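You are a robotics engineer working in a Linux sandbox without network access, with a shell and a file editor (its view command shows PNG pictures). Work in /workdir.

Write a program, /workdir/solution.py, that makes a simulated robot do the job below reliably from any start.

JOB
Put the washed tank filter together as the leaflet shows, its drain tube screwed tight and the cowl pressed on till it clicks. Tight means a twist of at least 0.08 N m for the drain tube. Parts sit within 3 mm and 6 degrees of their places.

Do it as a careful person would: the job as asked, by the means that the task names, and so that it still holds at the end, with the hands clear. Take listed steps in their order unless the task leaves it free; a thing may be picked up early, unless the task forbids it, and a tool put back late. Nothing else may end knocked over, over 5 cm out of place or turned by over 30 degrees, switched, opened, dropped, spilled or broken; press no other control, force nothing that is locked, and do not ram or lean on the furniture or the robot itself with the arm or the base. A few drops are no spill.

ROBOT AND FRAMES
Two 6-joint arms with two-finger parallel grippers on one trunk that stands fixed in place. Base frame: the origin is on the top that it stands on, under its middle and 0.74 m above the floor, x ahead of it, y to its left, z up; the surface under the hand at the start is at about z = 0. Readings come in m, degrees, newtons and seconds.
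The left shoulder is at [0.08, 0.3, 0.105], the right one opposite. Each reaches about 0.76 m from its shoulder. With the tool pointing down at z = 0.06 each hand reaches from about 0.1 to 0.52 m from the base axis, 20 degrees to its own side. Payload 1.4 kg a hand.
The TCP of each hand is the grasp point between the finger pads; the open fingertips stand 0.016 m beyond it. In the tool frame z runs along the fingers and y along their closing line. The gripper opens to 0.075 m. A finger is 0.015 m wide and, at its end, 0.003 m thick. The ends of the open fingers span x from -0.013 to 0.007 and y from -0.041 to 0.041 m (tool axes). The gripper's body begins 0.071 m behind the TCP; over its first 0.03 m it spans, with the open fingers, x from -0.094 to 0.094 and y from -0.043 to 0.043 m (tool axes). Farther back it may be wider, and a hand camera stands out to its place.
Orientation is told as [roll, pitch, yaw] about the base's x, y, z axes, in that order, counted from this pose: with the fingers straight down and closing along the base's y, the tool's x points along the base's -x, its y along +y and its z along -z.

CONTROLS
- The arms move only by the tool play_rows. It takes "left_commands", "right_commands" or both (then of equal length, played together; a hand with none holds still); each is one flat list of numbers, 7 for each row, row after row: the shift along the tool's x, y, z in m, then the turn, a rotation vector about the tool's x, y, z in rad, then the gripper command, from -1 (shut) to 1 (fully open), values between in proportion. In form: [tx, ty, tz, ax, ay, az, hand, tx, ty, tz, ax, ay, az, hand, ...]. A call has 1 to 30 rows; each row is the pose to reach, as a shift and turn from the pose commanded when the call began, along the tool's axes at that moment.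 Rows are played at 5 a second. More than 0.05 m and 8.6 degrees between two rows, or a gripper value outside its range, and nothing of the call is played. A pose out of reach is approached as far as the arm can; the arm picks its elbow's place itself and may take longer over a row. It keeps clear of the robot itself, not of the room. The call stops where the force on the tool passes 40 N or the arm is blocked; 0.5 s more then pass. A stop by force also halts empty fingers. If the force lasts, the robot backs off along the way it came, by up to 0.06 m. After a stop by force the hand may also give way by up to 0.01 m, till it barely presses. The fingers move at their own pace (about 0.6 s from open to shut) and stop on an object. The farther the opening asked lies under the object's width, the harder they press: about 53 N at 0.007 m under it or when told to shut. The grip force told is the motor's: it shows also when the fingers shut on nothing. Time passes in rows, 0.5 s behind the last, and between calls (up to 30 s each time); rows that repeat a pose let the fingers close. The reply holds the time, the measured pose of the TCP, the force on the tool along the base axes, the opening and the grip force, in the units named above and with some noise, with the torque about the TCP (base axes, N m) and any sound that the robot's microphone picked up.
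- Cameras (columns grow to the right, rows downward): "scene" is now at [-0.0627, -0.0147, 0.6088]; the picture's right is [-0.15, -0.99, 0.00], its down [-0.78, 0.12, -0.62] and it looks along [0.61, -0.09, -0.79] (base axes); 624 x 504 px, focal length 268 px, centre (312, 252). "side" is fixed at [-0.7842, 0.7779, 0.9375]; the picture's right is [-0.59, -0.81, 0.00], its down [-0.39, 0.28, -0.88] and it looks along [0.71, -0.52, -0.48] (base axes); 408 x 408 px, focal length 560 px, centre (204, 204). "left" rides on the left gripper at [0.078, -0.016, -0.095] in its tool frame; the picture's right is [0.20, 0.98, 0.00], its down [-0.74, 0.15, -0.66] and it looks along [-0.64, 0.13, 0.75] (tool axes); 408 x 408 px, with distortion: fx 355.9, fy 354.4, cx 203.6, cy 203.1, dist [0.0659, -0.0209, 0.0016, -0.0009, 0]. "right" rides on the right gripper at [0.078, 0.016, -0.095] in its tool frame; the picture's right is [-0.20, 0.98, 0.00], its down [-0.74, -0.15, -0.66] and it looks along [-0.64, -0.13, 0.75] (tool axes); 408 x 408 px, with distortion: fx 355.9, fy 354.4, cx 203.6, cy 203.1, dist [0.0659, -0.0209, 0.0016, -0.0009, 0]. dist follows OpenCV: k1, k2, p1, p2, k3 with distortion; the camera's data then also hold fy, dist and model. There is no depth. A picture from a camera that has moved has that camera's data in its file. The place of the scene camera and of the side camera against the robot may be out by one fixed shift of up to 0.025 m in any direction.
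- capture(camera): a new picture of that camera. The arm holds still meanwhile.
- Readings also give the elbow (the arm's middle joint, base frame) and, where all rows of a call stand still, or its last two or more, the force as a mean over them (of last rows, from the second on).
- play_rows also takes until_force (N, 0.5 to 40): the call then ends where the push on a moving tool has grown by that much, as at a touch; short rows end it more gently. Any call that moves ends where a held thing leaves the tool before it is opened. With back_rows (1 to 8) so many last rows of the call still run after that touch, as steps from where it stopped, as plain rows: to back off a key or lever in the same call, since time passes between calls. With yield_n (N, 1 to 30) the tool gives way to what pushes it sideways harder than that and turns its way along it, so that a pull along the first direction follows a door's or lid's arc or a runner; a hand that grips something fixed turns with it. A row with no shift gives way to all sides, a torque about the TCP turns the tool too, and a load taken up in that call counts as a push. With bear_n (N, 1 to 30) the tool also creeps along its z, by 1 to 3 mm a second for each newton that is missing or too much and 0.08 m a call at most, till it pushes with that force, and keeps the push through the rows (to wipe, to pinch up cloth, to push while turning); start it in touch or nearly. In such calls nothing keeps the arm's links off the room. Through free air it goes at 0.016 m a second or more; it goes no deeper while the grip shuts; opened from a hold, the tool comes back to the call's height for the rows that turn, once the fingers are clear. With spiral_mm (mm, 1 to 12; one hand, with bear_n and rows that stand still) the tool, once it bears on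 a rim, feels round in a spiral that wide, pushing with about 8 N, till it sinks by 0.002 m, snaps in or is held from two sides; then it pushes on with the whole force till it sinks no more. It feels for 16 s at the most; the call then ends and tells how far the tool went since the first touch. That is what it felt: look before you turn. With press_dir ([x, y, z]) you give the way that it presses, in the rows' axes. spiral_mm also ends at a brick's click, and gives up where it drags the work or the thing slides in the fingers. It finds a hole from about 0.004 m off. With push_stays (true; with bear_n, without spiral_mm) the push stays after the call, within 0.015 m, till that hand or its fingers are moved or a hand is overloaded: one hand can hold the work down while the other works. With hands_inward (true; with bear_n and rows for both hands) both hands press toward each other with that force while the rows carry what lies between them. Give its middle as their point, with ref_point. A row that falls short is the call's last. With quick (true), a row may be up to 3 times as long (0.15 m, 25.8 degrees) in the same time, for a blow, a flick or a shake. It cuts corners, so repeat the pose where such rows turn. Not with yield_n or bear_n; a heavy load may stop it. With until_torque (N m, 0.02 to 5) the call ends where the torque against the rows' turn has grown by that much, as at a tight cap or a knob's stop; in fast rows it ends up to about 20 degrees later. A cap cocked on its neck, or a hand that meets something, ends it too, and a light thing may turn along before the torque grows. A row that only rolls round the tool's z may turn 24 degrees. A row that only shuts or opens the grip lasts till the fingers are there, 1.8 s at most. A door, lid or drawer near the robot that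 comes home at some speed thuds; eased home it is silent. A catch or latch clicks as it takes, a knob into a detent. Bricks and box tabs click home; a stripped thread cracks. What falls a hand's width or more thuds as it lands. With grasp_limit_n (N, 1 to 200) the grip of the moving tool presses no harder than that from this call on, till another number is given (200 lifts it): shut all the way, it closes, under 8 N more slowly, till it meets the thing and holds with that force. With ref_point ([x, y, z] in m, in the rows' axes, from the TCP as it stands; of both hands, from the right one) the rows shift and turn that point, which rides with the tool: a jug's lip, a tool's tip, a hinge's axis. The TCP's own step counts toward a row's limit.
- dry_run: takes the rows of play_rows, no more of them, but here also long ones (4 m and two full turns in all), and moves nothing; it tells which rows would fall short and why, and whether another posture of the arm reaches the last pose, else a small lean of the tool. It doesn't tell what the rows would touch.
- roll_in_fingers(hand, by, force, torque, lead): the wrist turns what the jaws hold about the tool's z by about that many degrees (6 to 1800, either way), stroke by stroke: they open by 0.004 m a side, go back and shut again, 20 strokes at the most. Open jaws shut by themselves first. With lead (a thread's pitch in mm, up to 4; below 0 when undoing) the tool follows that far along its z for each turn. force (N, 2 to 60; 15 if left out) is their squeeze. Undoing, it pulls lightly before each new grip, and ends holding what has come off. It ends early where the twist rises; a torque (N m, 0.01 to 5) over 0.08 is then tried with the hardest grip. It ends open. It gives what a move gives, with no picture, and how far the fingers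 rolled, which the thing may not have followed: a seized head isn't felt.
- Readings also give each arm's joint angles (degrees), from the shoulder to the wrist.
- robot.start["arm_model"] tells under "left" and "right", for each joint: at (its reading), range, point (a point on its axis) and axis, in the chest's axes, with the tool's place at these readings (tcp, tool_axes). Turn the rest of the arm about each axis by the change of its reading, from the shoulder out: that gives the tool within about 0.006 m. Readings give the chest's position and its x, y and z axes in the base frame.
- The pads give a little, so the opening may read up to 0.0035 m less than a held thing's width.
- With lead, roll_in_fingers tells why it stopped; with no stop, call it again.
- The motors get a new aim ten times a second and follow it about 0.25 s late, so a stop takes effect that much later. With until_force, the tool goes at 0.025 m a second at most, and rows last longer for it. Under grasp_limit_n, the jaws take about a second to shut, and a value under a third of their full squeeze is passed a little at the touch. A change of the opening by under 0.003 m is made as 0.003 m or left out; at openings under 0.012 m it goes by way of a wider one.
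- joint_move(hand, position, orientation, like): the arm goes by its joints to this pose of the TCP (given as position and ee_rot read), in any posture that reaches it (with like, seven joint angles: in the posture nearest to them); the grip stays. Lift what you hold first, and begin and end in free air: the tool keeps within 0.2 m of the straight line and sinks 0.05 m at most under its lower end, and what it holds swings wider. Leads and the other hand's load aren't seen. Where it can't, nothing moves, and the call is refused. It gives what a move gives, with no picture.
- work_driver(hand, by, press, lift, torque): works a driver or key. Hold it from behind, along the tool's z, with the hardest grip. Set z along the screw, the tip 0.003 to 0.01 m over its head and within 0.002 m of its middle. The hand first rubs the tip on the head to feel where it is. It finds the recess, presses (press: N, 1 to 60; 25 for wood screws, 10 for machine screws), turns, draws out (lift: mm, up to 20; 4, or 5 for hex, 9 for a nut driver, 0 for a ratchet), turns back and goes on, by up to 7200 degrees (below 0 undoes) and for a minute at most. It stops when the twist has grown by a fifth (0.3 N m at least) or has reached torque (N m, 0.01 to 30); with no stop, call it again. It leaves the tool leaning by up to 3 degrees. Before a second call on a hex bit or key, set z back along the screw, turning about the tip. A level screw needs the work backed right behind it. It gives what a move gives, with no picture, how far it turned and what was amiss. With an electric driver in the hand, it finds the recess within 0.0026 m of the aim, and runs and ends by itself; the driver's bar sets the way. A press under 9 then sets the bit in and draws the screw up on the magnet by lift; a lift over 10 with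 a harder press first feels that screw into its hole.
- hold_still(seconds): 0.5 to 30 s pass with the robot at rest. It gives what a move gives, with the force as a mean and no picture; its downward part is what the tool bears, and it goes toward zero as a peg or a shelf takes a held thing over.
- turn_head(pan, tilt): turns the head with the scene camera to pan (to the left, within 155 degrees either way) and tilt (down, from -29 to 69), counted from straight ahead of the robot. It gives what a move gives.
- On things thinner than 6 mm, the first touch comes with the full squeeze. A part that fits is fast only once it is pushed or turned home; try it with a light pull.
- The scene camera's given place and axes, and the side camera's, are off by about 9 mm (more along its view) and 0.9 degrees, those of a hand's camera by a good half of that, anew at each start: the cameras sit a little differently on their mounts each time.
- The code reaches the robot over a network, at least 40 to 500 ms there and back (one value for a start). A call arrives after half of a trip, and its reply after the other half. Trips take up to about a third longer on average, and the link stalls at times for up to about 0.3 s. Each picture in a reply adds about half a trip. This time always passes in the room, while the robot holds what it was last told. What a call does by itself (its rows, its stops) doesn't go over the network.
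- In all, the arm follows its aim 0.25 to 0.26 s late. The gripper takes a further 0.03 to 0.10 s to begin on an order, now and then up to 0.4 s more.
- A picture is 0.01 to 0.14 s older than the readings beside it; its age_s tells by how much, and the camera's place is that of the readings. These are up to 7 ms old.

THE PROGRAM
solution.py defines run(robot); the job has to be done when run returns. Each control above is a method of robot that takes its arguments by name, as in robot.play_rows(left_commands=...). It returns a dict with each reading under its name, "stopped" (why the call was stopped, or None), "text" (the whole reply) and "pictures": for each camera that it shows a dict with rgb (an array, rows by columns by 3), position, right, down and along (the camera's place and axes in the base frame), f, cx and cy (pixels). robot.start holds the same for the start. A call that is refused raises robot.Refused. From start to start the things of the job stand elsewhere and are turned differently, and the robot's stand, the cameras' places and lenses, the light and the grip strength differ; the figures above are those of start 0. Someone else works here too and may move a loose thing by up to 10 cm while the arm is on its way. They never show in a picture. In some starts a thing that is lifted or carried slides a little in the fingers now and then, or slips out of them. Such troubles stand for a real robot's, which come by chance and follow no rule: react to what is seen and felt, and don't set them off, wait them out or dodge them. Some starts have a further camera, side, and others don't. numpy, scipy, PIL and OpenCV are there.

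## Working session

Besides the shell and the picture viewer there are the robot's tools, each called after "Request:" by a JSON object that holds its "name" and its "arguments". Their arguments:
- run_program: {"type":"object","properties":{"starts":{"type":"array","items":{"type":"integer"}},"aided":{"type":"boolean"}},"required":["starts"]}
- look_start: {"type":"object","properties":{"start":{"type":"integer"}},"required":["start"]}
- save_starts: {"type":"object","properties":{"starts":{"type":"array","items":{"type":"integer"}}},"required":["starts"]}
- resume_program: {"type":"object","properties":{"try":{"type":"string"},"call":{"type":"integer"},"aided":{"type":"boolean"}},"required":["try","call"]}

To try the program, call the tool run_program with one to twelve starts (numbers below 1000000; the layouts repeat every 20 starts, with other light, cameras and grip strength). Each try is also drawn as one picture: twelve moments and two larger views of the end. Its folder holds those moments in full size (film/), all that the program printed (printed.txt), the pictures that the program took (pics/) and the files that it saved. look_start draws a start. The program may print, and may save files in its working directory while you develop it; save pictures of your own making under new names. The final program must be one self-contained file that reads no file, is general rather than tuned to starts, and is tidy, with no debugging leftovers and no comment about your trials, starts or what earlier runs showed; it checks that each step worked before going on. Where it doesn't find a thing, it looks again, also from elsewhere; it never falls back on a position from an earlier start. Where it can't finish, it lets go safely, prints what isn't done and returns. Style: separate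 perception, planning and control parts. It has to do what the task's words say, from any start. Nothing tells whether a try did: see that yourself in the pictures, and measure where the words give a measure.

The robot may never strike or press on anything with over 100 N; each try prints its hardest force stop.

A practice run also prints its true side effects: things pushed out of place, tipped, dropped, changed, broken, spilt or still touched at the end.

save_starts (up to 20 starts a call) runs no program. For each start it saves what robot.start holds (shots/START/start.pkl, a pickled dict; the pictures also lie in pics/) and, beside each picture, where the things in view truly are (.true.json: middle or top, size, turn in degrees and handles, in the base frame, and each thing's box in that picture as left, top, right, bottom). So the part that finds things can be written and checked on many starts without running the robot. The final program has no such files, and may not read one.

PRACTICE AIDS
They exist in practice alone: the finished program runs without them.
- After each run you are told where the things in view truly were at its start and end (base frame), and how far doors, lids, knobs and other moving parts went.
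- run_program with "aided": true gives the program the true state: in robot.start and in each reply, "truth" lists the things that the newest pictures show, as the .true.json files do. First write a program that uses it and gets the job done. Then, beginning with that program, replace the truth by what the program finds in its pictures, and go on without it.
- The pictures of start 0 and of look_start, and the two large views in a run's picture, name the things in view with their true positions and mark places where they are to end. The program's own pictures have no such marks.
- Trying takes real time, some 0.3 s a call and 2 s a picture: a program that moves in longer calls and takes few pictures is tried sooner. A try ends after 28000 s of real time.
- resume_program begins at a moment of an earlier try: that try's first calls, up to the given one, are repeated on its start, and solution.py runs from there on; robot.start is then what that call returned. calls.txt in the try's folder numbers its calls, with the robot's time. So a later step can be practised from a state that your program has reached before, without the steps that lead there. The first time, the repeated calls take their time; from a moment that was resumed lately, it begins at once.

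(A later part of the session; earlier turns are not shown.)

```bash
cd /workdir && cat src/5_control.py
```

```text
# ======================================================================================
# Control
# ======================================================================================

class Arm:
    """Moves one soft arm so that its tool truly gets where it should."""

    ROW_SHIFT, ROW_TURN = 28 * MM, 7 * DEG
    FRICTION, SCATTER, LOST = 0.25 * DEG, 0.14 * DEG, 3 * DEG

    def __init__(self, robot, world, hand):
        self.robot, self.world, self.hand = robot, world, hand
        self.kinematics = world.arms[hand]
        self.grip, self.pinch, self.clicks, self.reply = 1.0, None, 0, robot.start
        self._lose_aim()

    @property
    def tool(self):
        return self.world.tool(self.hand)

    @property
    def gap(self):
        return self.world.gaps[self.hand]

    @property
    def fingertips(self):
        return apply(self.tool, [0, 0, FINGERTIP])

    @property
    def twist(self):
        """The torque with which something resists a clockwise turn of the tool about the vertical."""
        return self.reply[self.hand + "_wrist_torque"][2]

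    def _lose_aim(self):
        """The aim is the reading at which the arm would rest without friction or contact."""
        self.aim, self.aim_doubt = self.world.joints[self.hand].copy(), (2 * self.FRICTION) ** 2

    def _learn_aim(self, moved):
        self.aim_doubt += (0.04 * DEG) ** 2 + (0.005 * moved) ** 2
        gain = self.aim_doubt / (self.aim_doubt + self.SCATTER ** 2)
        self.aim = self.aim + gain * (self.world.joints[self.hand] - self.aim)
        self.aim_doubt *= 1 - gain

    def _play(self, aims, grips=None, **options):
        """Plays aims as rows. True if the call ran to its end."""
        grips = [self.grip] * len(aims) if grips is None else grips
        steps = inverse(self.kinematics.forward(self.aim)) @ self.kinematics.forward(np.array(aims))
        rows = np.c_[difference(steps, np.eye(4)), grips]
        self.reply = self.robot.play_rows(**{self.hand + "_commands": rows.ravel().tolist()}, **options)
        self.world.read(self.reply)
        self.clicks += any(sound in (self.reply.get("heard") or "") for sound in ("snap", "click"))
        stopped, short = self.reply["stopped"] or "", re.search(r"out of reach.*?row (\d+)", self.reply["text"])
        self.grip = grips[-1]
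        if stopped:
            self._lose_aim()
        elif short:
            self.aim, self.aim_doubt = np.array([self.aim, *aims][int(short[1]) - 1]), self.LOST ** 2
        else:
            self.aim = np.array(aims[-1])
        if self.pinch is not None and ("left the tool" in stopped or self.gap < self.pinch - 6 * MM):
            self.pinch = None
            raise StepFailed("the part slipped out of the fingers")
        return not (stopped or short)

    def _aims(self, postures):
        """The readings at which the arm truly has these postures."""
        world, hand = self.world, self.hand
        turning = np.diff([world.true_joints(hand)[0], *(posture[0] for posture in postures)])
        slack, aims = world.slack[hand], []
        for posture, change in zip(postures, turning):
            slack = np.clip(slack + change / (0.02 * DEG), -1, 1)
            reading = posture - world.joint_error(hand, posture, slack)
            aims.append(posture - world.joint_error(hand, reading, slack))
        return np.array(aims)

    def _follow(self, postures, free=True, push=0.0, **options):
        """Passes through true postures. Each joint is led by its friction, and twice that just before the end.

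        A free move must not be stopped; one in contact tells whether it ran to its end.
        """
        start, aims = self.world.joints[self.hand], self._aims(postures)
        leads = np.clip(np.diff([start, *aims], axis=0) * len(aims) / (0.08 * DEG), -1, 1) * self.FRICTION
        rows = self.kinematics.loaded(np.array([*(aims + leads)[:-1], aims[-1] + 2 * leads[-1], aims[-1]]), push)
        arrived = all(self._play(rows[i:i + 30], **options) for i in range(0, len(rows), 30))
        if free:
            self._learn_aim(np.linalg.norm(aims[-1] - start))
        if free and not arrived:
            raise StepFailed(f"the {self.hand} arm was {self.reply['stopped'] or 'at the end of its reach'}")
        return arrived

    def _posture(self, goal):
        joints, margin = self.world.solve(self.hand, goal)
        if np.min(margin) < -3 * DEG:
            raise StepFailed("a pose is out of the arm's reach")
        return joints

    def travel(self, goal):
        """Goes to a pose by a clear way."""
        world, load = self.world, self.world.carried(self.hand)
        room = Room(world, self.hand, self.gap, *load, carrying=bool(load),
                    other_posture=world.true_joints(other_hand(self.hand)))
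        for posture in room.route(world.true_joints(self.hand), self._posture(goal)):
            start = world.true_joints(self.hand)
            frames = self.kinematics.forward(np.linspace(start, posture, 21))
            pace = np.abs(np.linalg.norm(difference(frames[1:], frames[:-1]).reshape(-1, 2, 3), axis=-1))
            count = int(20 * (pace / [self.ROW_SHIFT, self.ROW_TURN]).max()) + 2
            shares = np.r_[np.arange(count - 1) + 0.6, count - 1] / (count - 1)
            self._follow(start + np.outer(shares, posture - start))

    def move(self, goal, step=8 * MM, free=True):
        """Goes straight to a pose."""
        change = difference(goal, self.tool)
        count = int(max(np.linalg.norm(change[:3]) / step, np.linalg.norm(change[3:]) / (4 * DEG))) + 1
        self._follow(self._posture(between(self.tool, goal, np.arange(1, count + 1) / count)), free)

    def move_within_reach(self, goal):
        """Goes straight towards a pose, as far as the joints allow."""
        way = between(self.tool, goal, np.linspace(0, 1, 9))
        margins = self.world.solve(self.hand, way)[1]
        self.move(way[np.cumprod(margins >= min(margins[0], 2 * DEG)).sum() - 1])

    def settle(self, goal, point=(0, 0, FINGERTIP), across=0.45 * MM, along=1.2 * MM):
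        """Nudges the tool against its joints' friction until a point that rides with it is in place."""
        misses = []
        for leeway in np.linspace(1, 2, 8):
            misses.append(apply(goal, point) - apply(self.tool, point))
            swing = np.linalg.norm(difference(goal, self.tool)[3:])
            if np.hypot(*misses[-1][:2]) < leeway * across and abs(misses[-1][2]) < leeway * along and swing < 1.2 * DEG:
                return
            if len(misses) > 3 and np.linalg.norm(np.mean(misses[-3:], 0)) > 2.5 * MM:
                self.aim_doubt = self.LOST ** 2
                raise StepFailed(f"something holds the {self.hand} hand back")
            self.move(goal)

    def press(self, goal, force):
        """Bears down on a pose with about this force, then takes the load off."""
        loaded = self.kinematics.loaded(self._aims([self._posture(goal)]), force)[0]
        self._play([*np.linspace(self.aim, loaded, int(force / 3) + 4)[1:], loaded, loaded, loaded])
        self._play(np.linspace(self.aim, self.world.joints[self.hand], 4)[1:])
        self.world.shake(self.hand)

    def swing(self, axis, tool, end, push=None, **options):
        """Takes a tool pose, given in a frame, round that frame's z axis from where it is to an angle.

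        With a push the tool is in contact; then the result tells whether the turn ran to its end.
        """
        start = difference(inverse(axis) @ self.tool, tool)[5]
        angles = np.linspace(start, end, int(abs(end - start) / (7 * DEG)) + 2)[1:]
        postures = self._posture(axis @ spun(angles) @ tool)
        return self._follow(postures, push is None, push or 0.0, **options)

    def open(self, gap):
        self.pinch = None
        self._play([self.aim] * 2, [2 * min(gap, FULL_GAP) / FULL_GAP - 1] * 2)

    def grasp(self, width, force):
        """Shuts the fingers and checks that they meet something of this width."""
        self.pinch = None
        self._play([self.aim] * 3, [-1.0] * 3, grasp_limit_n=force)
        if abs(self.gap + 1 * MM - width) > 4 * MM:
            raise StepFailed(f"the fingers shut to {self.gap / MM:.0f} mm on a part of {width / MM:.0f} mm")
        self.pinch = self.gap


class Scout:
    """Aims the cameras to keep the world's estimate true, and finds what has gone astray."""

    NEARBY = 0.13
    SURVEY = [np.array([x, y, 0]) for x in (0.2, 0.42) for y in (-0.4, -0.2, 0, 0.2, 0.4)]

    def __init__(self, robot, world, arms):
        self.robot, self.world, self.arms, self.eyes = robot, world, arms, Eyes(world)
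        self.oriented, self.picture = set(), None

    def is_parked(self, hand):
        return np.linalg.norm(difference(parking_pose(self.world, hand), self.arms[hand].tool)[:3]) < 40 * MM

    def park(self, *hands):
        for hand in hands:
            if not self.is_parked(hand):
                self.arms[hand].travel(parking_pose(self.world, hand))

    def use(self, hand):
        """Clears the other arm away. The first time, the hand gets its bearings from a safe height."""
        self.park(other_hand(hand))
        if hand not in self.oriented:
            self.oriented.add(hand)
            for name in filter(self.world.knows, ("sump", "board") if hand == "left" else ("board", "sump")):
                self.view(self.world.middle(name), 0.27, hands=[hand])
        return self.arms[hand]

    def look(self, camera):
        """Follows all things in a new picture and gives their qualities. One that has left its place is sought nearby."""
        world = self.world
        self.picture = self.eyes.open(camera, self.robot.capture(camera=camera)["pictures"][camera])
        qualities = self.eyes.follow(self.picture)
        for name in world.carried(None):
            if name in qualities and max(qualities.get(member, 0) for member in (name, *world.carried(name))) <= Eyes.GOOD:
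                stance, least = stance_of(world.frame(name)), max(Eyes.GOOD, qualities[name] + 0.2)
                found = self.eyes.find(self.picture, name, [stance], world.middle(name), self.NEARBY, least)
                qualities[name] = max(qualities[name], found)
        for name in sorted(world.carried("sump"), key=lambda name: world.middle(name)[2])[-1:]:
            if camera in HANDS and qualities.get(name, 1) < Eyes.FAIR:
                least = max(Eyes.FAIR, qualities[name] + 0.15)
                found = self.eyes.find(self.picture, name, ["stacked"], world.middle(name), 10 * MM, least)
                qualities[name] = max(qualities[name], found)
        return qualities

    def watch(self, camera, *groups, least=Eyes.GONE):
        """Looks, and fails if a group of things that belong together has moved or doesn't show where it should."""
        frames = [self.world.frame(names[0]) for names in groups]
        qualities = self.look(camera)
        for names, before in zip(groups, frames):
            best = max((qualities[name] for name in names if name in qualities), default=Eyes.GOOD)
            shift, swing = np.linalg.norm(difference(unspun(self.world.frame(names[0]), before), before).reshape(2, 3), axis=1)
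            if best <= least or (not self.world.holder(names[0]) and (shift > 15 * MM or swing > 15 * DEG)):
                raise StepFailed(f"the {names[0]} is not where it was")

    def view(self, spot, distance, bearing=0.0, hands=HANDS):
        """Looks at a spot with the nearest empty hand that can get there, or else from the head."""
        for hand in sorted(hands, key=lambda hand: reach_cost(self.world, hand, pose(spot))):
            tool = None if self.world.carried(hand) else plan_view(self.world, hand, spot, distance, bearing)
            if tool is not None:
                arm = self.use(hand)
                with contextlib.suppress(StepFailed):
                    arm.travel(tool)
                    return self.look(hand)
        return self.overview()

    def overview(self):
        self.park(*HANDS)
        return self.look("scene")

    def take_stock(self):
        """Finds the things as they are laid out."""
        world = self.world
        for hand in HANDS:
            self.eyes.calibrate(hand, self.robot.start["pictures"][hand])
        self.robot.turn_head(pan=3, tilt=56)
        self.overview()
        for name in THINGS:
            searches = [(["upright"], TABLE_MIDDLE, 0.4)]
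            if name == "tube" and world.knows("board"):
                searches = [(["upright"], apply(world.frame("board"), HOLDER.at), 10 * MM),
                            (["lying"], world.middle("board"), self.NEARBY)]
            elif name in PARTS and world.knows("board"):
                searches = [(["upright"], world.middle("board"), self.NEARBY)]
            any(self.eyes.find(self.picture, name, *search) for search in searches)

    def locate(self, name):
        """Makes sure of a thing: where it is thought to be, else from the head, else with the hands' cameras."""
        world = self.world
        stances = [stance for stance in HOLDS if HOLDS[stance][name]] + ["stacked", "perched"] if name in PARTS else ["upright"]
        last = world.middle(name) if world.knows(name) else world.last_seen.get(name, TABLE_MIDDLE)
        survey = sorted(self.SURVEY, key=lambda spot: np.linalg.norm(spot - last))
        searches = [(last, self.NEARBY, None), *[(TABLE_MIDDLE, max(TABLE_SPAN), None)] * 2]
        searches += [(spot, 0.2, 0.32) for spot in (last * [1, 1, 0], *survey)]
        found, mistaken = world.knows(name), []
        while not (found and self._inspect(name, stances)):
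            if not searches:
                raise ThingLost(f"the {name} can't be found")
            spot, span, distance = searches.pop(0)
            if name in PARTS:
                world.forget(name)
            self.view(spot, distance) if distance else self.overview()
            found = self.eyes.find(self.picture, name, stances, spot, span, ruled_out=() if distance else mistaken)
            mistaken += [world.middle(name)] if found else []
        if name in PARTS and np.linalg.norm((world.frame(name) - world.frame("sump"))[:2, 3]) < 15 * MM:
            world.hand_over(name, "sump")

    def _inspect(self, name, stances):
        """Whether close looks from two sides bear a thing's place out."""
        world, distance = self.world, 0.2 if name in PARTS else 0.3
        self.view(world.middle(name), distance)
        return (self.picture.camera in HANDS
                and self.eyes.find(self.picture, name, stances, world.middle(name), 40 * MM, least=Eyes.FAIR)
                and self.view(world.middle(name), distance, 50 * DEG).get(name, 0) > Eyes.GOOD)
```

```bash
cd /workdir && cat src/6_job.py
```

```text
# ======================================================================================
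# The job
# ======================================================================================

class Job:
    """Fits the parts in the leaflet's order; after a setback it finds out how things stand and goes on."""

    # Where (mm from the middle) a part is offered to an opening, in turn, until it goes in.
    OFFERS = ((0, 0, 0), (0, 0, 0), (1.4, 0, 0), (-1.4, 0, 0), (0, 1.4, 0), (0, -1.4, 0))
    TIGHT_TWIST, STOP_TWIST = 0.14, 0.15
    THREAD_ANGLE, SCREWED_HEIGHT = 1080 * DEG, 17.5 * MM
    MOST_SETBACKS = 14

    def __init__(self, robot):
        self.troubles = (StepFailed, robot.Refused)
        self.world = World(robot.start)
        self.arms = {hand: Arm(robot, self.world, hand) for hand in HANDS}
        self.scout = Scout(robot, self.world, self.arms)
        self.to_do, self.tried_grasps = list(PUSHES), []
        self.setbacks_in_hand, self.clicked = 0, False

    def run(self):
        for setbacks in range(self.MOST_SETBACKS):
            try:
                self.recover() if setbacks else self.scout.take_stock()
                for name in ("board", "sump", *self.to_do):
                    if not self.world.knows(name):
                        self.scout.locate(name)
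                while self.to_do:
                    self.fit(self.to_do[0])
                    self.to_do.pop(0)
                break
            except self.troubles as trouble:
                print(f"Setback: {trouble}")
            except ThingLost as trouble:
                print(f"Giving up: {trouble}")
                break
        self.leave()
        print(f"Not done: the {', the '.join(self.to_do)}." if self.to_do else "The tank filter is together.")

    def fit(self, name):
        self.tried_grasps = [grasp for grasp in self.tried_grasps if grasp[0] == name]
        for _ in range(4):
            if not self.is_seated(name):
                self.bring(name)
        if not self.is_seated(name):
            raise StepFailed(f"the {name} doesn't get to its place")
        if name == "seal":
            self.tamp_seal()
        elif name == "tube":
            self.screw_tube()

    def misfit(self, name):
        """A part's frame in that of its seat."""
        return inverse(seat_of(self.world, name).frame) @ self.world.frame(name)

    def is_down(self, name, height=4 * MM):
        miss = self.misfit(name)
        in_place = np.hypot(*miss[:2, 3]) < (4 if name == "seal" else 7) * MM and miss[2, 3] < height and lean_of(miss) < 6 * DEG
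        return in_place and (name != "cowl" or self.clicked)

    def is_seated(self, name):
        return self.world.carriers[name] == "sump" and self.is_down(name)

    # ---- moving a part ----

    def bring(self, name):
        """Takes a part to its seat, or to a rest where it can be grasped better."""
        world = self.world
        if not world.holder(name):
            self.scout.look("scene")
            grasp, seat = plan_next_move(world, name, [grasp[1:] for grasp in self.tried_grasps])
            self.pick(name, grasp)
            self.put(name, None if seat.mouths else seat)
        elif self.setbacks_in_hand < 2:
            self.put(name)
        else:
            self.put_aside()
            self.scout.locate(name)

    def pick(self, name, grasp):
        world, scout = self.world, self.scout
        planned = world.frame(name)
        arm = scout.use(grasp.hand)

        def hold():
            return unspun(world.frame(name), planned) @ grasp.tool

        self.tried_grasps.append((name, grasp.hand, hold()))
        arm.open(opening_for(grasp.width))
        arm.travel(backed(hold(), APPROACH))
        scout.watch(arm.hand, [name], least=Eyes.GOOD)
        arm.move(backed(hold(), 14 * MM))
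        scout.watch(arm.hand, [name])
        arm.move(hold(), step=4 * MM)
        arm.settle(hold(), across=0.8 * MM)
        scout.watch(arm.hand, [name])
        arm.grasp(grasp.width, grasp.force)
        world.hand_over(name, arm.hand)
        pinched = apply(world.local(name), UP * apply(grasp.tool, [0, 0, FINGERTIP])[2])
        centring = inverse(grasp.tool)[1, 3] - pinched[1]
        world.displace(name, centring * arm.tool[:3, 1])
        world.loosen(name, 1 + abs(centring) / (3 * MM), 1 + abs(centring) / (2 * MM))
        self.setbacks_in_hand = 0
        scout.look(arm.hand)
        self.lift(name)
        self.check_hold(name)

    def lift(self, name):
        """Raises a held part straight up, till it is out of the stack if it is in it."""
        arm, foot = self.arms[self.world.holder(name)], self.world.frame(name)[:3, 3]
        below = seat_of(self.world, name).mouths[0][:3, 3] - foot
        arm.move_within_reach(raised(arm.tool, max(LIFT, below[2] + HOVER if np.hypot(*below[:2]) < 20 * MM else 0)))

    def check_hold(self, name, *others):
        """Looks how a held part lies in the fingers now, and at other groups of things."""
        self.world.jolt(name, 1, 2)
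        self.scout.watch(self.world.holder(name), [name], *others)

    def put(self, name, rest=None):
        """Lowers a held part onto its seat, or onto a rest, and leaves it there."""
        world, scout = self.world, self.scout
        arm = scout.use(world.holder(name))
        opening = opening_for(arm.gap)

        def seat():
            return rest or seat_of(world, name)

        def tool_for(frame):
            return frame @ SPINS[costs.argmin()] @ inverse(world.local(name))

        costs = placing_costs(world, arm.hand, name, world.local(name), opening, seat())
        if not np.isfinite(costs.min()):
            raise StepFailed(f"the {name} can't be put in as it is held")
        arm.travel(tool_for(raised([*seat().mouths, seat().frame][0], HOVER)))
        scout.watch("scene", world.stack())
        self.check_hold(name, world.stack())
        clicks = arm.clicks
        for index in range(len(seat().mouths))[-2:]:
            self.enter(name, index, tool_for)
        arm.move(tool_for(seat().frame), step=5 * MM, free=False)
        for force in (2,) if rest else PUSHES[name]:
            arm.press(tool_for(seat().frame), force)
            self.clicked = name == "cowl" and arm.clicks > clicks
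            world.displace(name, UP * max(0, seat().frame[2, 3] - world.frame(name)[2, 3] - 2 * MM))
            world.jolt(name, 1, 2)
            scout.look(arm.hand)
            if self.is_down(name, 2 * MM):
                break
        if not rest and not self.is_down(name):
            raise StepFailed(f"the {name} doesn't go home")
        world.hand_over(name, None if rest else "sump")
        arm.open(opening)
        world.loosen(name, [1, 1, 2], [1.5, 1.5, 0])
        arm.move_within_reach(backed(arm.tool, APPROACH))
        scout.watch(arm.hand, [name])

    def enter(self, name, index, tool_for):
        """Lines a held part's foot up with one of the openings over its seat, and feels it in."""
        world = self.world
        arm = self.arms[world.holder(name)]

        def mouth():
            return seat_of(world, name).mouths[index]

        depth = min(9 * MM, mouth()[2, 3] - seat_of(world, name).frame[2, 3])
        for offer in np.array(self.OFFERS) * MM:
            arm.move(tool_for(shifted(mouth(), offer + 5 * MM * UP)), step=5 * MM)
            for _ in range(2):
                self.scout.watch(arm.hand, [name], world.stack())
                arm.settle(tool_for(shifted(mouth(), offer + 2.5 * MM * UP)), world.local(name)[:3, 3])
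            arm.move(tool_for(shifted(mouth(), offer - depth * UP)), step=3 * MM, free=False)
            self.check_hold(name)
            if world.frame(name)[2, 3] - mouth()[2, 3] < min(5.5 * MM, depth / 2 + 3 * MM) - depth:
                return
        raise StepFailed(f"the {name} doesn't go into its opening")

    # ---- making a part fast ----

    def tamp_seal(self):
        """Presses the seal down its groove with both fingertips, crosswise, till it lies low both ways."""
        world, scout, tool, low = self.world, self.scout, None, 0

        def over(height):
            return level(world, "sump", height) @ tool

        for _ in range(5):
            hand, tool = plan_tamping(world, tool)
            arm = scout.use(hand)
            arm.open(SEAL_TOP.width * MM)
            arm.travel(over(40))
            scout.watch(hand, world.stack())
            arm.move(over(20))
            scout.watch(hand, world.stack())
            arm.settle(over(19))
            world.forget("seal")
            arm.move(over(4), step=4 * MM, free=False)
            arm.press(over(0), SEAL_TOP.force)
            height = arm.fingertips[2] - world.frame("sump")[2, 3]
            arm.move(over(40))
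            if height < 16 * MM:
                raise StepFailed("the seal is not in its groove")
            low = low + 1 if height < 25 * MM else 0
            if low == 2:
                return
        raise StepFailed("the seal doesn't go down")

    def screw_tube(self):
        """Turns the tube by its knurl, stroke by stroke, till it is down and bears the twist."""
        world, scout = self.world, self.scout
        hand, tool, angle = plan_strokes(world)
        arm, force, turned = scout.use(hand), KNURL.force, 0.0

        def ready():
            return level(world, "sump", 0) @ tool

        def is_low():
            return world.local("tube")[2, 3] < self.SCREWED_HEIGHT

        arm.open(FULL_GAP)
        arm.travel(backed(ready(), APPROACH))
        scout.watch(hand, world.stack())
        arm.move(backed(ready(), 14 * MM))
        scout.watch(hand, world.stack())
        arm.move(ready())
        for _ in range(int(2.5 * self.THREAD_ANGLE / angle)):
            push = 2 if is_low() or turned < self.THREAD_ANGLE * 0.7 else 6
            stopped = not self.stroke(arm, tool, angle / 2, -angle / 2, force, push, until_torque=self.STOP_TWIST)[0]
            turned += 0 if stopped else angle
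            if is_low() and (stopped or turned > 1.2 * self.THREAD_ANGLE):
                if self.nip(arm, tool, force) > self.TIGHT_TWIST:
                    arm.move_within_reach(backed(arm.tool, APPROACH))
                    return
                force = min(force + 3, 2 * KNURL.force)
            elif stopped:
                self.stroke(arm, tool, -angle / 2, angle / 2, force, 2)
        raise StepFailed("the tube doesn't get tight")

    def stroke(self, arm, tool, start, end, force, push, **options):
        """Turns the tube from one angle to another and lets go under load. Gives whether it got there, and the twist."""
        axis = level(self.world, "sump", 0)
        arm.swing(axis, tool, start)
        arm.settle(axis @ spun(start) @ tool, across=0.8 * MM)
        arm.grasp(KNURL.width * MM, force)
        arrived, twist = arm.swing(axis, tool, end, push, **options), arm.twist
        arm.open(opening_for(KNURL.width * MM))
        self.world.loosen("tube", [0.3, 0.3, 1.5], [0.5, 0.5, 0])
        self.scout.watch(arm.hand, self.world.stack())
        return arrived, twist

    def nip(self, arm, tool, force):
        """A short turn in which the fingers slip on a tight tube. Gives its twist beyond that of the same turn in the air."""
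        for angle in (15 * DEG, -15 * DEG):
            arm.swing(level(self.world, "sump", 0), tool, angle)
        idle = arm.twist
        return self.stroke(arm, tool, 15 * DEG, -15 * DEG, force, 2)[1] - idle

    # ---- setbacks and the end ----

    def withdraw(self):
        """Gets the hands clear of what they are in or on. A part that has slipped out counts as lost."""
        for hand, arm in self.arms.items():
            for name in self.world.carried(hand) if arm.pinch is None else ():
                self.world.forget(name)
            if self.scout.is_parked(hand):
                continue
            if self.world.carried(hand):
                self.lift(*self.world.carried(hand))
            else:
                arm.open(opening_for(arm.gap) if arm.grip < -0.99 and arm.gap > 3 * MM else arm.gap)
                arm.move_within_reach(backed(arm.tool, APPROACH))

    def recover(self):
        """Finds out how things stand; what has been knocked off the stack is to be done again."""
        world, scout = self.world, self.scout
        self.setbacks_in_hand += 1
        self.withdraw()
        qualities = scout.overview()
        for arm in self.arms.values():
            if arm.gap < 3 * MM:
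                arm.open(FULL_GAP)
        for name in ("board", "sump"):
            if not world.knows(name) or qualities.get(name, 1) <= Eyes.GOOD:
                scout.locate(name)
        fitted = [name for name in PUSHES if name not in self.to_do and world.knows(name)]
        qualities = scout.view(world.middle(fitted[-1]), 0.25) if fitted else {}
        for name in fitted:
            if qualities.get(name, 1) < Eyes.GONE:
                scout.locate(name)
                if not self.is_seated(name):
                    self.to_do = list(PUSHES)[list(PUSHES).index(name):]
                    break
        if not world.holder(self.to_do[0]):
            scout.locate(self.to_do[0])

    def put_aside(self):
        """Sets what is held down by feel, for the way it lies in the fingers may not be known well."""
        for hand, arm in self.arms.items():
            for name in self.world.carried(hand):
                tool = plan_rest(self.world, name, opening_for(arm.gap))
                self.scout.use(hand).travel(raised(tool, HOVER))
                arm.move(raised(tool, -2 * MM), step=4 * MM, free=False)
                arm.open(opening_for(arm.gap))
                self.world.forget(name)
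                arm.move_within_reach(backed(arm.tool, APPROACH))

    def leave(self):
        """Puts down what is still held and takes the hands away, each as far as it can be done."""
        steps = [self.withdraw, self.put_aside] if self.to_do else []
        for step in (*steps, lambda: self.scout.park(*HANDS)):
            try:
                step()
            except self.troubles as trouble:
                print(f"Setback: {trouble}")


def run(robot):
    Job(robot).run()
```

```bash
cd /workdir && cat src/4_planning.py
```

```text
# ======================================================================================
# Planning (all poses and joint angles are true ones, not readings)
# ======================================================================================

def block_skin(blocks, spacing):
    """Points on the faces of blocks."""
    points = []
    for corners in blocks.reshape(-1, 2, 2, 2, 3):
        counts = [int(np.linalg.norm(np.diff(corners, axis=k), axis=-1).max() / spacing) + 2 for k in range(3)]
        shares = [np.linspace([1, 0], [0, 1], count) for count in counts]
        inner = np.zeros(counts, bool)
        inner[1:-1, 1:-1, 1:-1] = True
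        points.append(np.einsum("ia,jb,kc,abcx->ijkx", *shares, corners)[~inner])
    return np.concatenate(points)


class Room:
    """How far one arm, with its fingers at some gap, stays from everything else.

    A part that is being handled is no obstacle; with carrying, it rides in the fingers. The arm is meant to come
    near the things named in near ("table" included), so the distances to them count several times. A tube that
    hasn't been found may be standing in its holder. The other arm is parked unless its posture is given.
    """

    PLENTY = 60 * MM
    TRAVEL_CLEARANCE = 20 * MM

    def __init__(self, world, hand, gap, handled=None, carrying=False, near=(), other_posture=None):
        self.world, self.hand, self.arm, self.near = world, hand, world.arms[hand], near
        fingers, body = gripper_blocks(hand, gap)
        self.points = np.concatenate([block_skin(fingers, 14 * MM), block_skin(body, 22 * MM)])
        self.extremes = np.concatenate([body.reshape(-1, 3), self.points[::11]])
        if carrying:
            self.points = np.concatenate([self.points, apply(world.local(handled), PARTS[handled].skin)])
        self.things = {name: world.frame(name) for name in world.carriers if name != handled}
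        if world.knows("board") and not world.knows("tube"):
            self.things["tube"] = world.frame("board") @ pose(HOLDER.at + UP * BOARD.top)
        other = other_hand(hand)
        if other_posture is None:
            other_posture = world.solve(other, parking_pose(world, other))[0]
        middles, radii = arm_balls(world.arms[other], other_posture)
        blocks = apply(world.arms[other].forward(other_posture), np.concatenate(gripper_blocks(other, world.gaps[other])))
        post = np.concatenate([np.linspace(low, high, 4, endpoint=False) for low, high in zip(HEAD_POST, HEAD_POST[1:])])
        self.balls = np.concatenate([middles, blocks.mean(1), post])
        self.radii = np.r_[radii, np.linalg.norm(np.ptp(blocks, axis=1), axis=1) / 2, 0.06, np.full(len(post) - 1, 0.035)]
        self.back, self.side = np.max([[0.25, 0.42], *map(self._far_corner, world.carried(None))], 0)

    def _far_corner(self, name):
        """The leaflet stands behind the work and other work lies beside it, so the room is taken to end there."""
        frame = self.world.frame(name)
        if name in PARTS:
            return np.abs(apply(frame, PARTS[name].skin)[:, :2]).max(0) + [10 * MM, 50 * MM]
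        return np.abs(frame[:2, 3]) + 0.12

    def _weight(self, name):
        return 4 if name in self.near else 1

    def clearance(self, joints):
        """The least distance at each posture."""
        flat = joints.reshape(-1, 6)
        batches = np.array_split(flat, len(flat) // 300 + 1)
        return np.concatenate([self._clearance(batch) for batch in batches]).reshape(joints.shape[:-1])

    def _clearance(self, joints):
        own, own_radii = arm_balls(self.arm, joints)
        points = np.concatenate([apply(self.arm.forward(joints), self.points), own[:, 4:]], 1)
        radii = np.r_[np.zeros(len(self.points)), own_radii[4:]]
        x, y, z = np.moveaxis(points, -1, 0)
        behind = 0.94 * (self.back + 0.35 * z - x) + 30 * MM
        beside = np.maximum(self.side - np.abs(y), z - 0.1)
        free = np.minimum(np.minimum(behind, beside) - radii, np.minimum((z - radii) * self._weight("table"), self.PLENTY))
        for name, frame in self.things.items():
            reach = (0.15 if name in ("board", "tube") else 0.1) + self.PLENTY
            close = (x - frame[0, 3]) ** 2 + (y - frame[1, 3]) ** 2 + (z - frame[2, 3]) ** 2 < (reach + radii) ** 2
            local = apply(inverse(frame), points[close])
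            for shape in THINGS[name].shapes:
                weight = max(self._weight(name), self._weight("table") if isinstance(shape, Slab) else 1)
                free[close] = np.minimum(free[close], (shape.distance(local) - radii[close.nonzero()[1]]) * weight)
        coarse = np.r_[0:len(self.points):7, len(self.points):points.shape[1]]
        robot = np.linalg.norm(points[:, coarse, None] - self.balls, axis=-1) - self.radii - radii[coarse, None]
        return np.minimum.reduce([free.min(1), robot.min((1, 2)), self.own_clearance(joints)])

    def own_clearance(self, joints):
        """How far the gripper stays from its own shoulder and upper arm at rows of joint angles."""
        middles, radii = arm_balls(self.arm, joints)
        points = apply(self.arm.forward(joints), self.extremes)
        return (np.linalg.norm(points[:, :, None] - middles[:, None, :6], axis=-1) - radii[:6]).min((1, 2)) + 5 * MM

    def route(self, start, goal):
        """Postures to pass through, on straight lines between joint angles, ending with the goal."""
        rng = np.random.default_rng(0)
        ends = self.clearance(np.array([start, goal]))
        options = [[goal]]
        for count, scatter in ((1, 0.15), (1, 0.3), (2, 0.2), (2, 0.4)):
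            for _ in range(60):
                shares = np.sort(rng.random(count))[:, None]
                vias = start + shares * (goal - start) + rng.normal([0, -0.6, -0.3, 0, 0, 0], 1, (count, 6)) * scatter
                if self.arm.margin(vias).min() > 7 * DEG:
                    options.append([*vias, goal])
        paths = [self._sampled([start, *option]) for option in options]
        spots = [self.arm.forward(path)[:, :3, 3] for path in paths]
        runs = [np.r_[0, np.cumsum(np.linalg.norm(np.diff(spot, axis=0), axis=1))] for spot in spots]
        order = np.argsort([run[-1] + 0.002 * len(run) + 0.03 * len(option) for run, option in zip(runs, options)])
        for wanted in (self.TRAVEL_CLEARANCE, self.TRAVEL_CLEARANCE / 2):
            for i in order:
                need = np.minimum(wanted, np.minimum(ends[0] + 0.1 * runs[i], ends[1] + 0.1 * (runs[i][-1] - runs[i])) - MM)
                if all((self.clearance(paths[i][k::3]) >= need[k::3]).all() for k in (1, 0, 2)):
                    return options[i]
        raise StepFailed("there is no clear way for the arm")

    @staticmethod
    def _sampled(postures):
        legs = [np.linspace(a, b, int(np.abs(b - a).max() / (2 * DEG)) + 2) for a, b in zip(postures, postures[1:])]
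        return np.concatenate(legs)

    def appraise(self, frames, least=1.5 * MM, enough=14 * MM, push=0):
        """For rows of tool poses (options, stations): a cost for each option, infinite if it can't be done.

        At the first station the arm should be able to bear down with the push.
        """
        joints, margin = self.world.solve(self.hand, frames)
        margin, cost = margin.min(-1), np.full(len(frames), np.inf)
        fit = (margin > 4 * DEG) & (np.abs(np.diff(joints, axis=1)).max((1, 2), initial=0) < 60 * DEG)
        if fit.any():
            free = self.clearance(joints[fit]).min(-1)
            wrist = (joints[fit, 0, 4] / (45 * DEG)) ** 2 + (joints[fit, 0, 5] / (90 * DEG)) ** 2
            cramped = 8 * ramp(free, enough, 0) ** 2 + 2 * ramp(margin[fit], 14 * DEG, 4 * DEG) ** 2
            if push:
                aims = self.arm.loaded(joints[fit, 0], push)
                cramped += np.maximum(0, -self.own_clearance(aims) / (2 * MM)) + np.maximum(0, 4 - self.arm.margin(aims) / DEG)
            cost[fit] = np.where(free > least, wrist + cramped, np.inf)
        return cost


# Where the fingertips take a part (mm over its foot), its width there, the grip (N), the tool's angles to the part's
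# axis with the best first, and how far (mm) beside the axis the hold is.
Hold = namedtuple("Hold", "height width force tilts aside", defaults=[0])
HOLDS = {
    "upright": {
        "seal": [Hold(4.5, 13, 14, (15, 5, 25, 35, 45), side) for side in (22.3, -22.3)],
        "mesh": [Hold(32, 58, 20, (12, 2, 22, 32, 45, 60)), Hold(48, 58, 20, (12, 22, 32, 45, 60))],
        "basket": [Hold(43.5, 58, 20, (12, 2, 22, 32, 45, 55))],
        "tube": [Hold(101, 30, 35, (22, 12, 32, 45, 60))],
        "cowl": [Hold(6, 34, 35, (15, 5, 25, 35, 45))],
    },
    "lying": {
        "seal": [Hold(5, 58, 10, (60, 70, 50))],
        "mesh": [Hold(45, 58, 20, (60, 70, 50, 80))],
        "basket": [Hold(46, 58, 20, (60, 70, 50, 80)), Hold(25, 49, 20, (60, 70, 50, 80))],
        "tube": [Hold(110, 30, 35, (60, 70, 50, 80, 90, 100, 110)),
                 *(Hold(height, 20, 35, (90, 75, 105)) for height in (78, 55, 30))],
        "cowl": [Hold(10, 34, 35, (60, 70, 50, 80))],
    },
    "inverted": {
        "seal": [],
        "mesh": [],
        "basket": [Hold(25, 49, 20, (135, 125, 145))],
        "tube": [],
        "cowl": [Hold(12, 34, 35, (135, 125, 145))],
    },
}
# The pushes (N) that are tried in turn until a part is down on its seat; the parts are in the leaflet's order.
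PUSHES = {"seal": (3,), "mesh": (6, 10), "basket": (6, 10), "tube": (4, 8), "cowl": (20, 30, 38)}
# These two are measured from the foot of the sump; on the seal, the force is a push.
KNURL = Hold(124, 30, 15, (12, 22, 32))
SEAL_TOP = Hold(20, 40, 35, (0, 6, 12))

Grasp = namedtuple("Grasp", "cost hand tool width force")
NO_GRASP = Grasp(np.inf, None, None, 0, 0)
# Where a part is let go, the openings that its foot enters on the way down, from the top, and the cost of going on.
Seat = namedtuple("Seat", "frame mouths onward", defaults=[0])

SPIN_STEP = 8 * DEG
SPINS = spun(np.arange(45) * SPIN_STEP)
APPROACH = 55 * MM
LIFT = 35 * MM
HOVER = 22 * MM


def backed(frames, distance):
    return frames @ pose([0, 0, -distance])


def opening_for(width):
    return min(FULL_GAP, width + 17 * MM)


def holding_pose(hold, tilt, beyond=0.0):
    """The tool in the part's frame, with the fingertips some way beyond the part's axis."""
    return backed(pose([0, hold.aside * MM, hold.height * MM], about(1, -tilt * DEG) @ FINGERS_DOWN), FINGERTIP - beyond)


def reach_cost(world, hand, frame):
    return 4 * np.linalg.norm(world.arms[hand].base[:2] - frame[:2, 3])


def level(world, name, height):
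    """The upright frame on a thing's axis, some mm over its foot."""
    return pose(apply(world.frame(name), UP * height * MM))


def seat_of(world, name):
    rest, *mouths = {"seal": [("sump", 26.5), ("sump", 28)],
                     "mesh": [("sump", 20.5), ("sump", 28)],
                     "basket": [("mesh", 29), ("mesh", 70)],
                     "tube": [("sump", 20.5), ("basket", 51), ("basket", 3), ("sump", 28)],
                     "cowl": [("tube", 127), ("tube", 138)]}[name]
    return Seat(level(world, *rest), [level(world, *mouth) for mouth in mouths])


def placing_costs(world, hand, name, in_hand, opening, seat):
    """For each spin of the part about its axis: the cost of lowering it onto a seat and leaving it there."""
    depth = seat.mouths[0][2, 3] - seat.frame[2, 3] if seat.mouths else 0
    tools = seat.frame @ SPINS @ inverse(in_hand)
    stations = np.stack([*(raised(tools, height) for height in (2 * MM, depth / 2 + MM, depth + HOVER)), backed(tools, APPROACH)], 1)
    room = Room(world, hand, opening, name, near=world.stack() if seat.mouths else ["table"])
    return room.appraise(stations, enough=20 * MM, push=PUSHES[name][-1] if seat.mouths else 0)


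def plan_grasp(world, name, frame, seats, failed=()):
    """The best hand and hold to pick a part at a frame and bring it to one of the seats, and that seat.

    Grasps like those that failed before cost more.
    """
    stance, options = stance_of(frame), [(NO_GRASP, None)]
    for hand in HANDS if seats else ():
        for rank, hold in enumerate(HOLDS[stance][name]):
            opening = opening_for(hold.width * MM)
            room = Room(world, hand, opening, name, near=["table", *(world.stack() if world.carriers[name] else [])])
            for place, tilt in enumerate(hold.tilts):
                tool = holding_pose(hold, tilt, 0 if stance == "upright" else 7 * MM)
                at = frame @ SPINS @ tool
                picking = room.appraise(np.stack([at, backed(at, APPROACH / 2), backed(at, APPROACH), raised(at, LIFT)], 1))
                for other, tried in failed:
                    picking += 3 * (other == hand) * (np.linalg.norm(difference(at, tried)[:, 3:], axis=1) < 25 * DEG)
                for seat in seats if np.isfinite(picking.min()) else ():
                    cost = picking.min() + placing_costs(world, hand, name, inverse(tool), opening, seat).min()
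                    cost += 0.35 * place + 1.5 * rank + reach_cost(world, hand, seat.frame) + seat.onward
                    grasp = Grasp(cost, hand, SPINS[picking.argmin()] @ tool, hold.width * MM, hold.force)
                    options.append((grasp, seat))
    return min(options, key=lambda option: option[0].cost)


def free_spots(world, name, count):
    """Level spots with room around them for a part, the nearest to it and to the middle of the table first."""
    spots, radius = table_grid(world, TABLE_MIDDLE, 0.3, 20 * MM), max(PARTS[name].height / 2, PARTS[name].radius) + 10 * MM
    spots = spots[(spots[:, 0] > 0.1 + radius) & (spots[:, 0] < world.frame("board")[0, 3] + 0.08)]
    rims = world.support(spots[:, None] + radius * SPINS[::3, :3, 0])
    spots = (spots + np.outer(rims[:, 0], UP))[np.ptp(rims, axis=1) == 0]
    room = np.min([shape.distance(apply(inverse(world.frame(other)), spots + 15 * MM * UP)) - radius
                   for other in world.carriers if other != name
                   for shape in THINGS[other].shapes if not isinstance(shape, Slab)], 0)
    cost = np.linalg.norm(spots - world.frame(name)[:3, 3], axis=1) + np.linalg.norm(spots - [0.28, -0.03, 0], axis=1)
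    cost, chosen = cost + 0.5 * ramp(room, 70 * MM, 0) ** 2 + 10 * (room < 10 * MM), []
    for _ in range(count):
        chosen.append(spots[cost.argmin()])
        cost = cost + 5 * (np.linalg.norm(spots - chosen[-1], axis=1) < radius + 30 * MM)
    return chosen


def resting_seats(name, spot):
    """The ways to leave a part on a spot; the tube doesn't stand safely and the seal doesn't stay on its edge."""
    upright = [] if name == "tube" else [pose(spot)]
    lying = [] if name == "seal" else pose(spot, about(2, np.arange(8) * 45 * DEG)) @ resting_body(name, "lying")
    return [Seat(frame, []) for frame in (*upright, *lying)]


def plan_next_move(world, name, failed):
    """A grasp and a seat for a part: its own seat, or else a rest from which that is easier to get to."""
    frame, home = world.frame(name), seat_of(world, name)
    move = plan_grasp(world, name, frame, [home], failed)
    for rank, spot in enumerate(free_spots(world, name, 8)):
        if move[0].cost < (np.inf if stance_of(frame) == "upright" else 12 + 2 * rank):
            break
        rests = []
        for rest in resting_seats(name, spot):
            onward = plan_grasp(world, name, rest.frame, [home])[0].cost
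            onward = min(onward, 40) if stance_of(frame) == "inverted" else onward
            rests += [rest._replace(onward=onward + 2)] if np.isfinite(onward) else []
        move = min(move, plan_grasp(world, name, frame, rests, failed), key=lambda option: option[0].cost)
    if not np.isfinite(move[0].cost):
        raise StepFailed(f"no hand can take the {name} where it is and bring it to its place")
    return move


def plan_rest(world, name, opening):
    """A tool pose at which a held part can be let go out of the way, on the table or else as little over it as can be."""
    for height in np.arange(0, 50, 12) * MM:
        seats = [seat for spot in free_spots(world, name, 8) for seat in resting_seats(name, spot + height * UP)]
        costs = np.array([placing_costs(world, world.holder(name), name, world.local(name), opening, seat)
                          + 3 * (stance_of(seat.frame) == "lying") for seat in seats])
        if np.isfinite(costs.min()):
            seat, spin = np.unravel_index(costs.argmin(), costs.shape)
            return seats[seat].frame @ SPINS[spin] @ inverse(world.local(name))
    raise StepFailed(f"there is no place to put the {name} down")


def plan_tamping(world, across):
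    """A hand, and its pose over the sump's middle with both fingertips on the seal, across an earlier pose if given."""
    options = []
    for hand in HANDS:
        room = Room(world, hand, SEAL_TOP.width * MM, "seal", near=["sump"])
        for place, tilt in enumerate(SEAL_TOP.tilts):
            tools = SPINS @ holding_pose(SEAL_TOP, tilt)
            at = level(world, "sump", 0) @ tools
            cost = room.appraise(np.stack([raised(at, 14 * MM), raised(at, APPROACH)], 1), push=1.3 * SEAL_TOP.force)
            cost += place + reach_cost(world, hand, at[0])
            cost += 0 if across is None else 3 * (tools[:, :3, 1] @ across[:3, 1]) ** 2
            options.append((cost.min(), hand, tools[cost.argmin()]))
    cost, hand, tool = min(options, key=lambda option: option[0])
    if not np.isfinite(cost):
        raise StepFailed("no hand can press on the seal")
    return hand, tool


def plan_strokes(world):
    """A hand for screwing the tube in, its pose over the sump's middle halfway through a stroke, and the stroke's angle."""
    options, axis = [], level(world, "sump", 0)
    for hand in HANDS:
        room = Room(world, hand, opening_for(KNURL.width * MM), "tube", near=world.stack())
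        for place, tilt in enumerate(KNURL.tilts):
            tools = SPINS @ holding_pose(KNURL, tilt, 4 * MM)
            costs = room.appraise(np.stack([axis @ tools, raised(axis @ tools, -3 * MM)], 1))
            approach = room.appraise(backed(axis @ tools, APPROACH)[:, None])
            for half in (7, 5, 3):
                cost = np.mean([approach, *(np.roll(costs, step) for step in range(-half, half + 1))], 0)
                cost += 0.35 * place + 10 / half + reach_cost(world, hand, axis)
                options.append((cost.min(), hand, tools[cost.argmin()], 2 * half * SPIN_STEP))
    cost, *strokes = min(options, key=lambda option: option[0])
    if not np.isfinite(cost):
        raise StepFailed("no hand can turn the tube")
    return strokes


def plan_view(world, hand, spot, distance, bearing=0.0):
    """A tool pose from which the hand's camera has a spot above its fingers, seen from about this bearing, or None."""
    arm, mount = world.arms[hand], CAMERA_MOUNTS[hand]
    ahead = np.arctan2(*(spot - arm.base)[1::-1])
    choices = np.meshgrid(np.arange(-90, 91, 15) * DEG, np.arange(-20, 41, 10) * DEG, [0.8, 1, 1.2, 1.5])
    swings, tilts, ranges = (choice.ravel() for choice in choices)
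    rotations = about(2, ahead + swings) @ about(1, -tilts) @ FINGERS_DOWN
    sight = apply(mount, np.outer(ranges * distance, unit(np.array([0, -0.22, 1]))))
    tools = pose(spot - np.einsum("nij,nj->ni", rotations, sight), rotations)
    cost = Room(world, hand, world.gaps[hand]).appraise(tools[:, None], least=15 * MM, enough=Room.PLENTY)
    cost += 3 * (swings - bearing) ** 2 + 4 * (tilts + 0.1) ** 2 + 8 * (ranges - 1) ** 2
    return tools[cost.argmin()] if np.isfinite(cost.min()) else None


def parking_pose(world, hand):
    """Drawn back on the arm's own side, clear of the work and of the scene camera's view."""
    base = world.arms[hand].base
    heading = about(2, np.sign(base[1]) * 12 * DEG)
    return pose(base * [1, 1, 0] + heading @ [0.2, 0, 0.19], heading @ about(1, -25 * DEG) @ FINGERS_DOWN)
```

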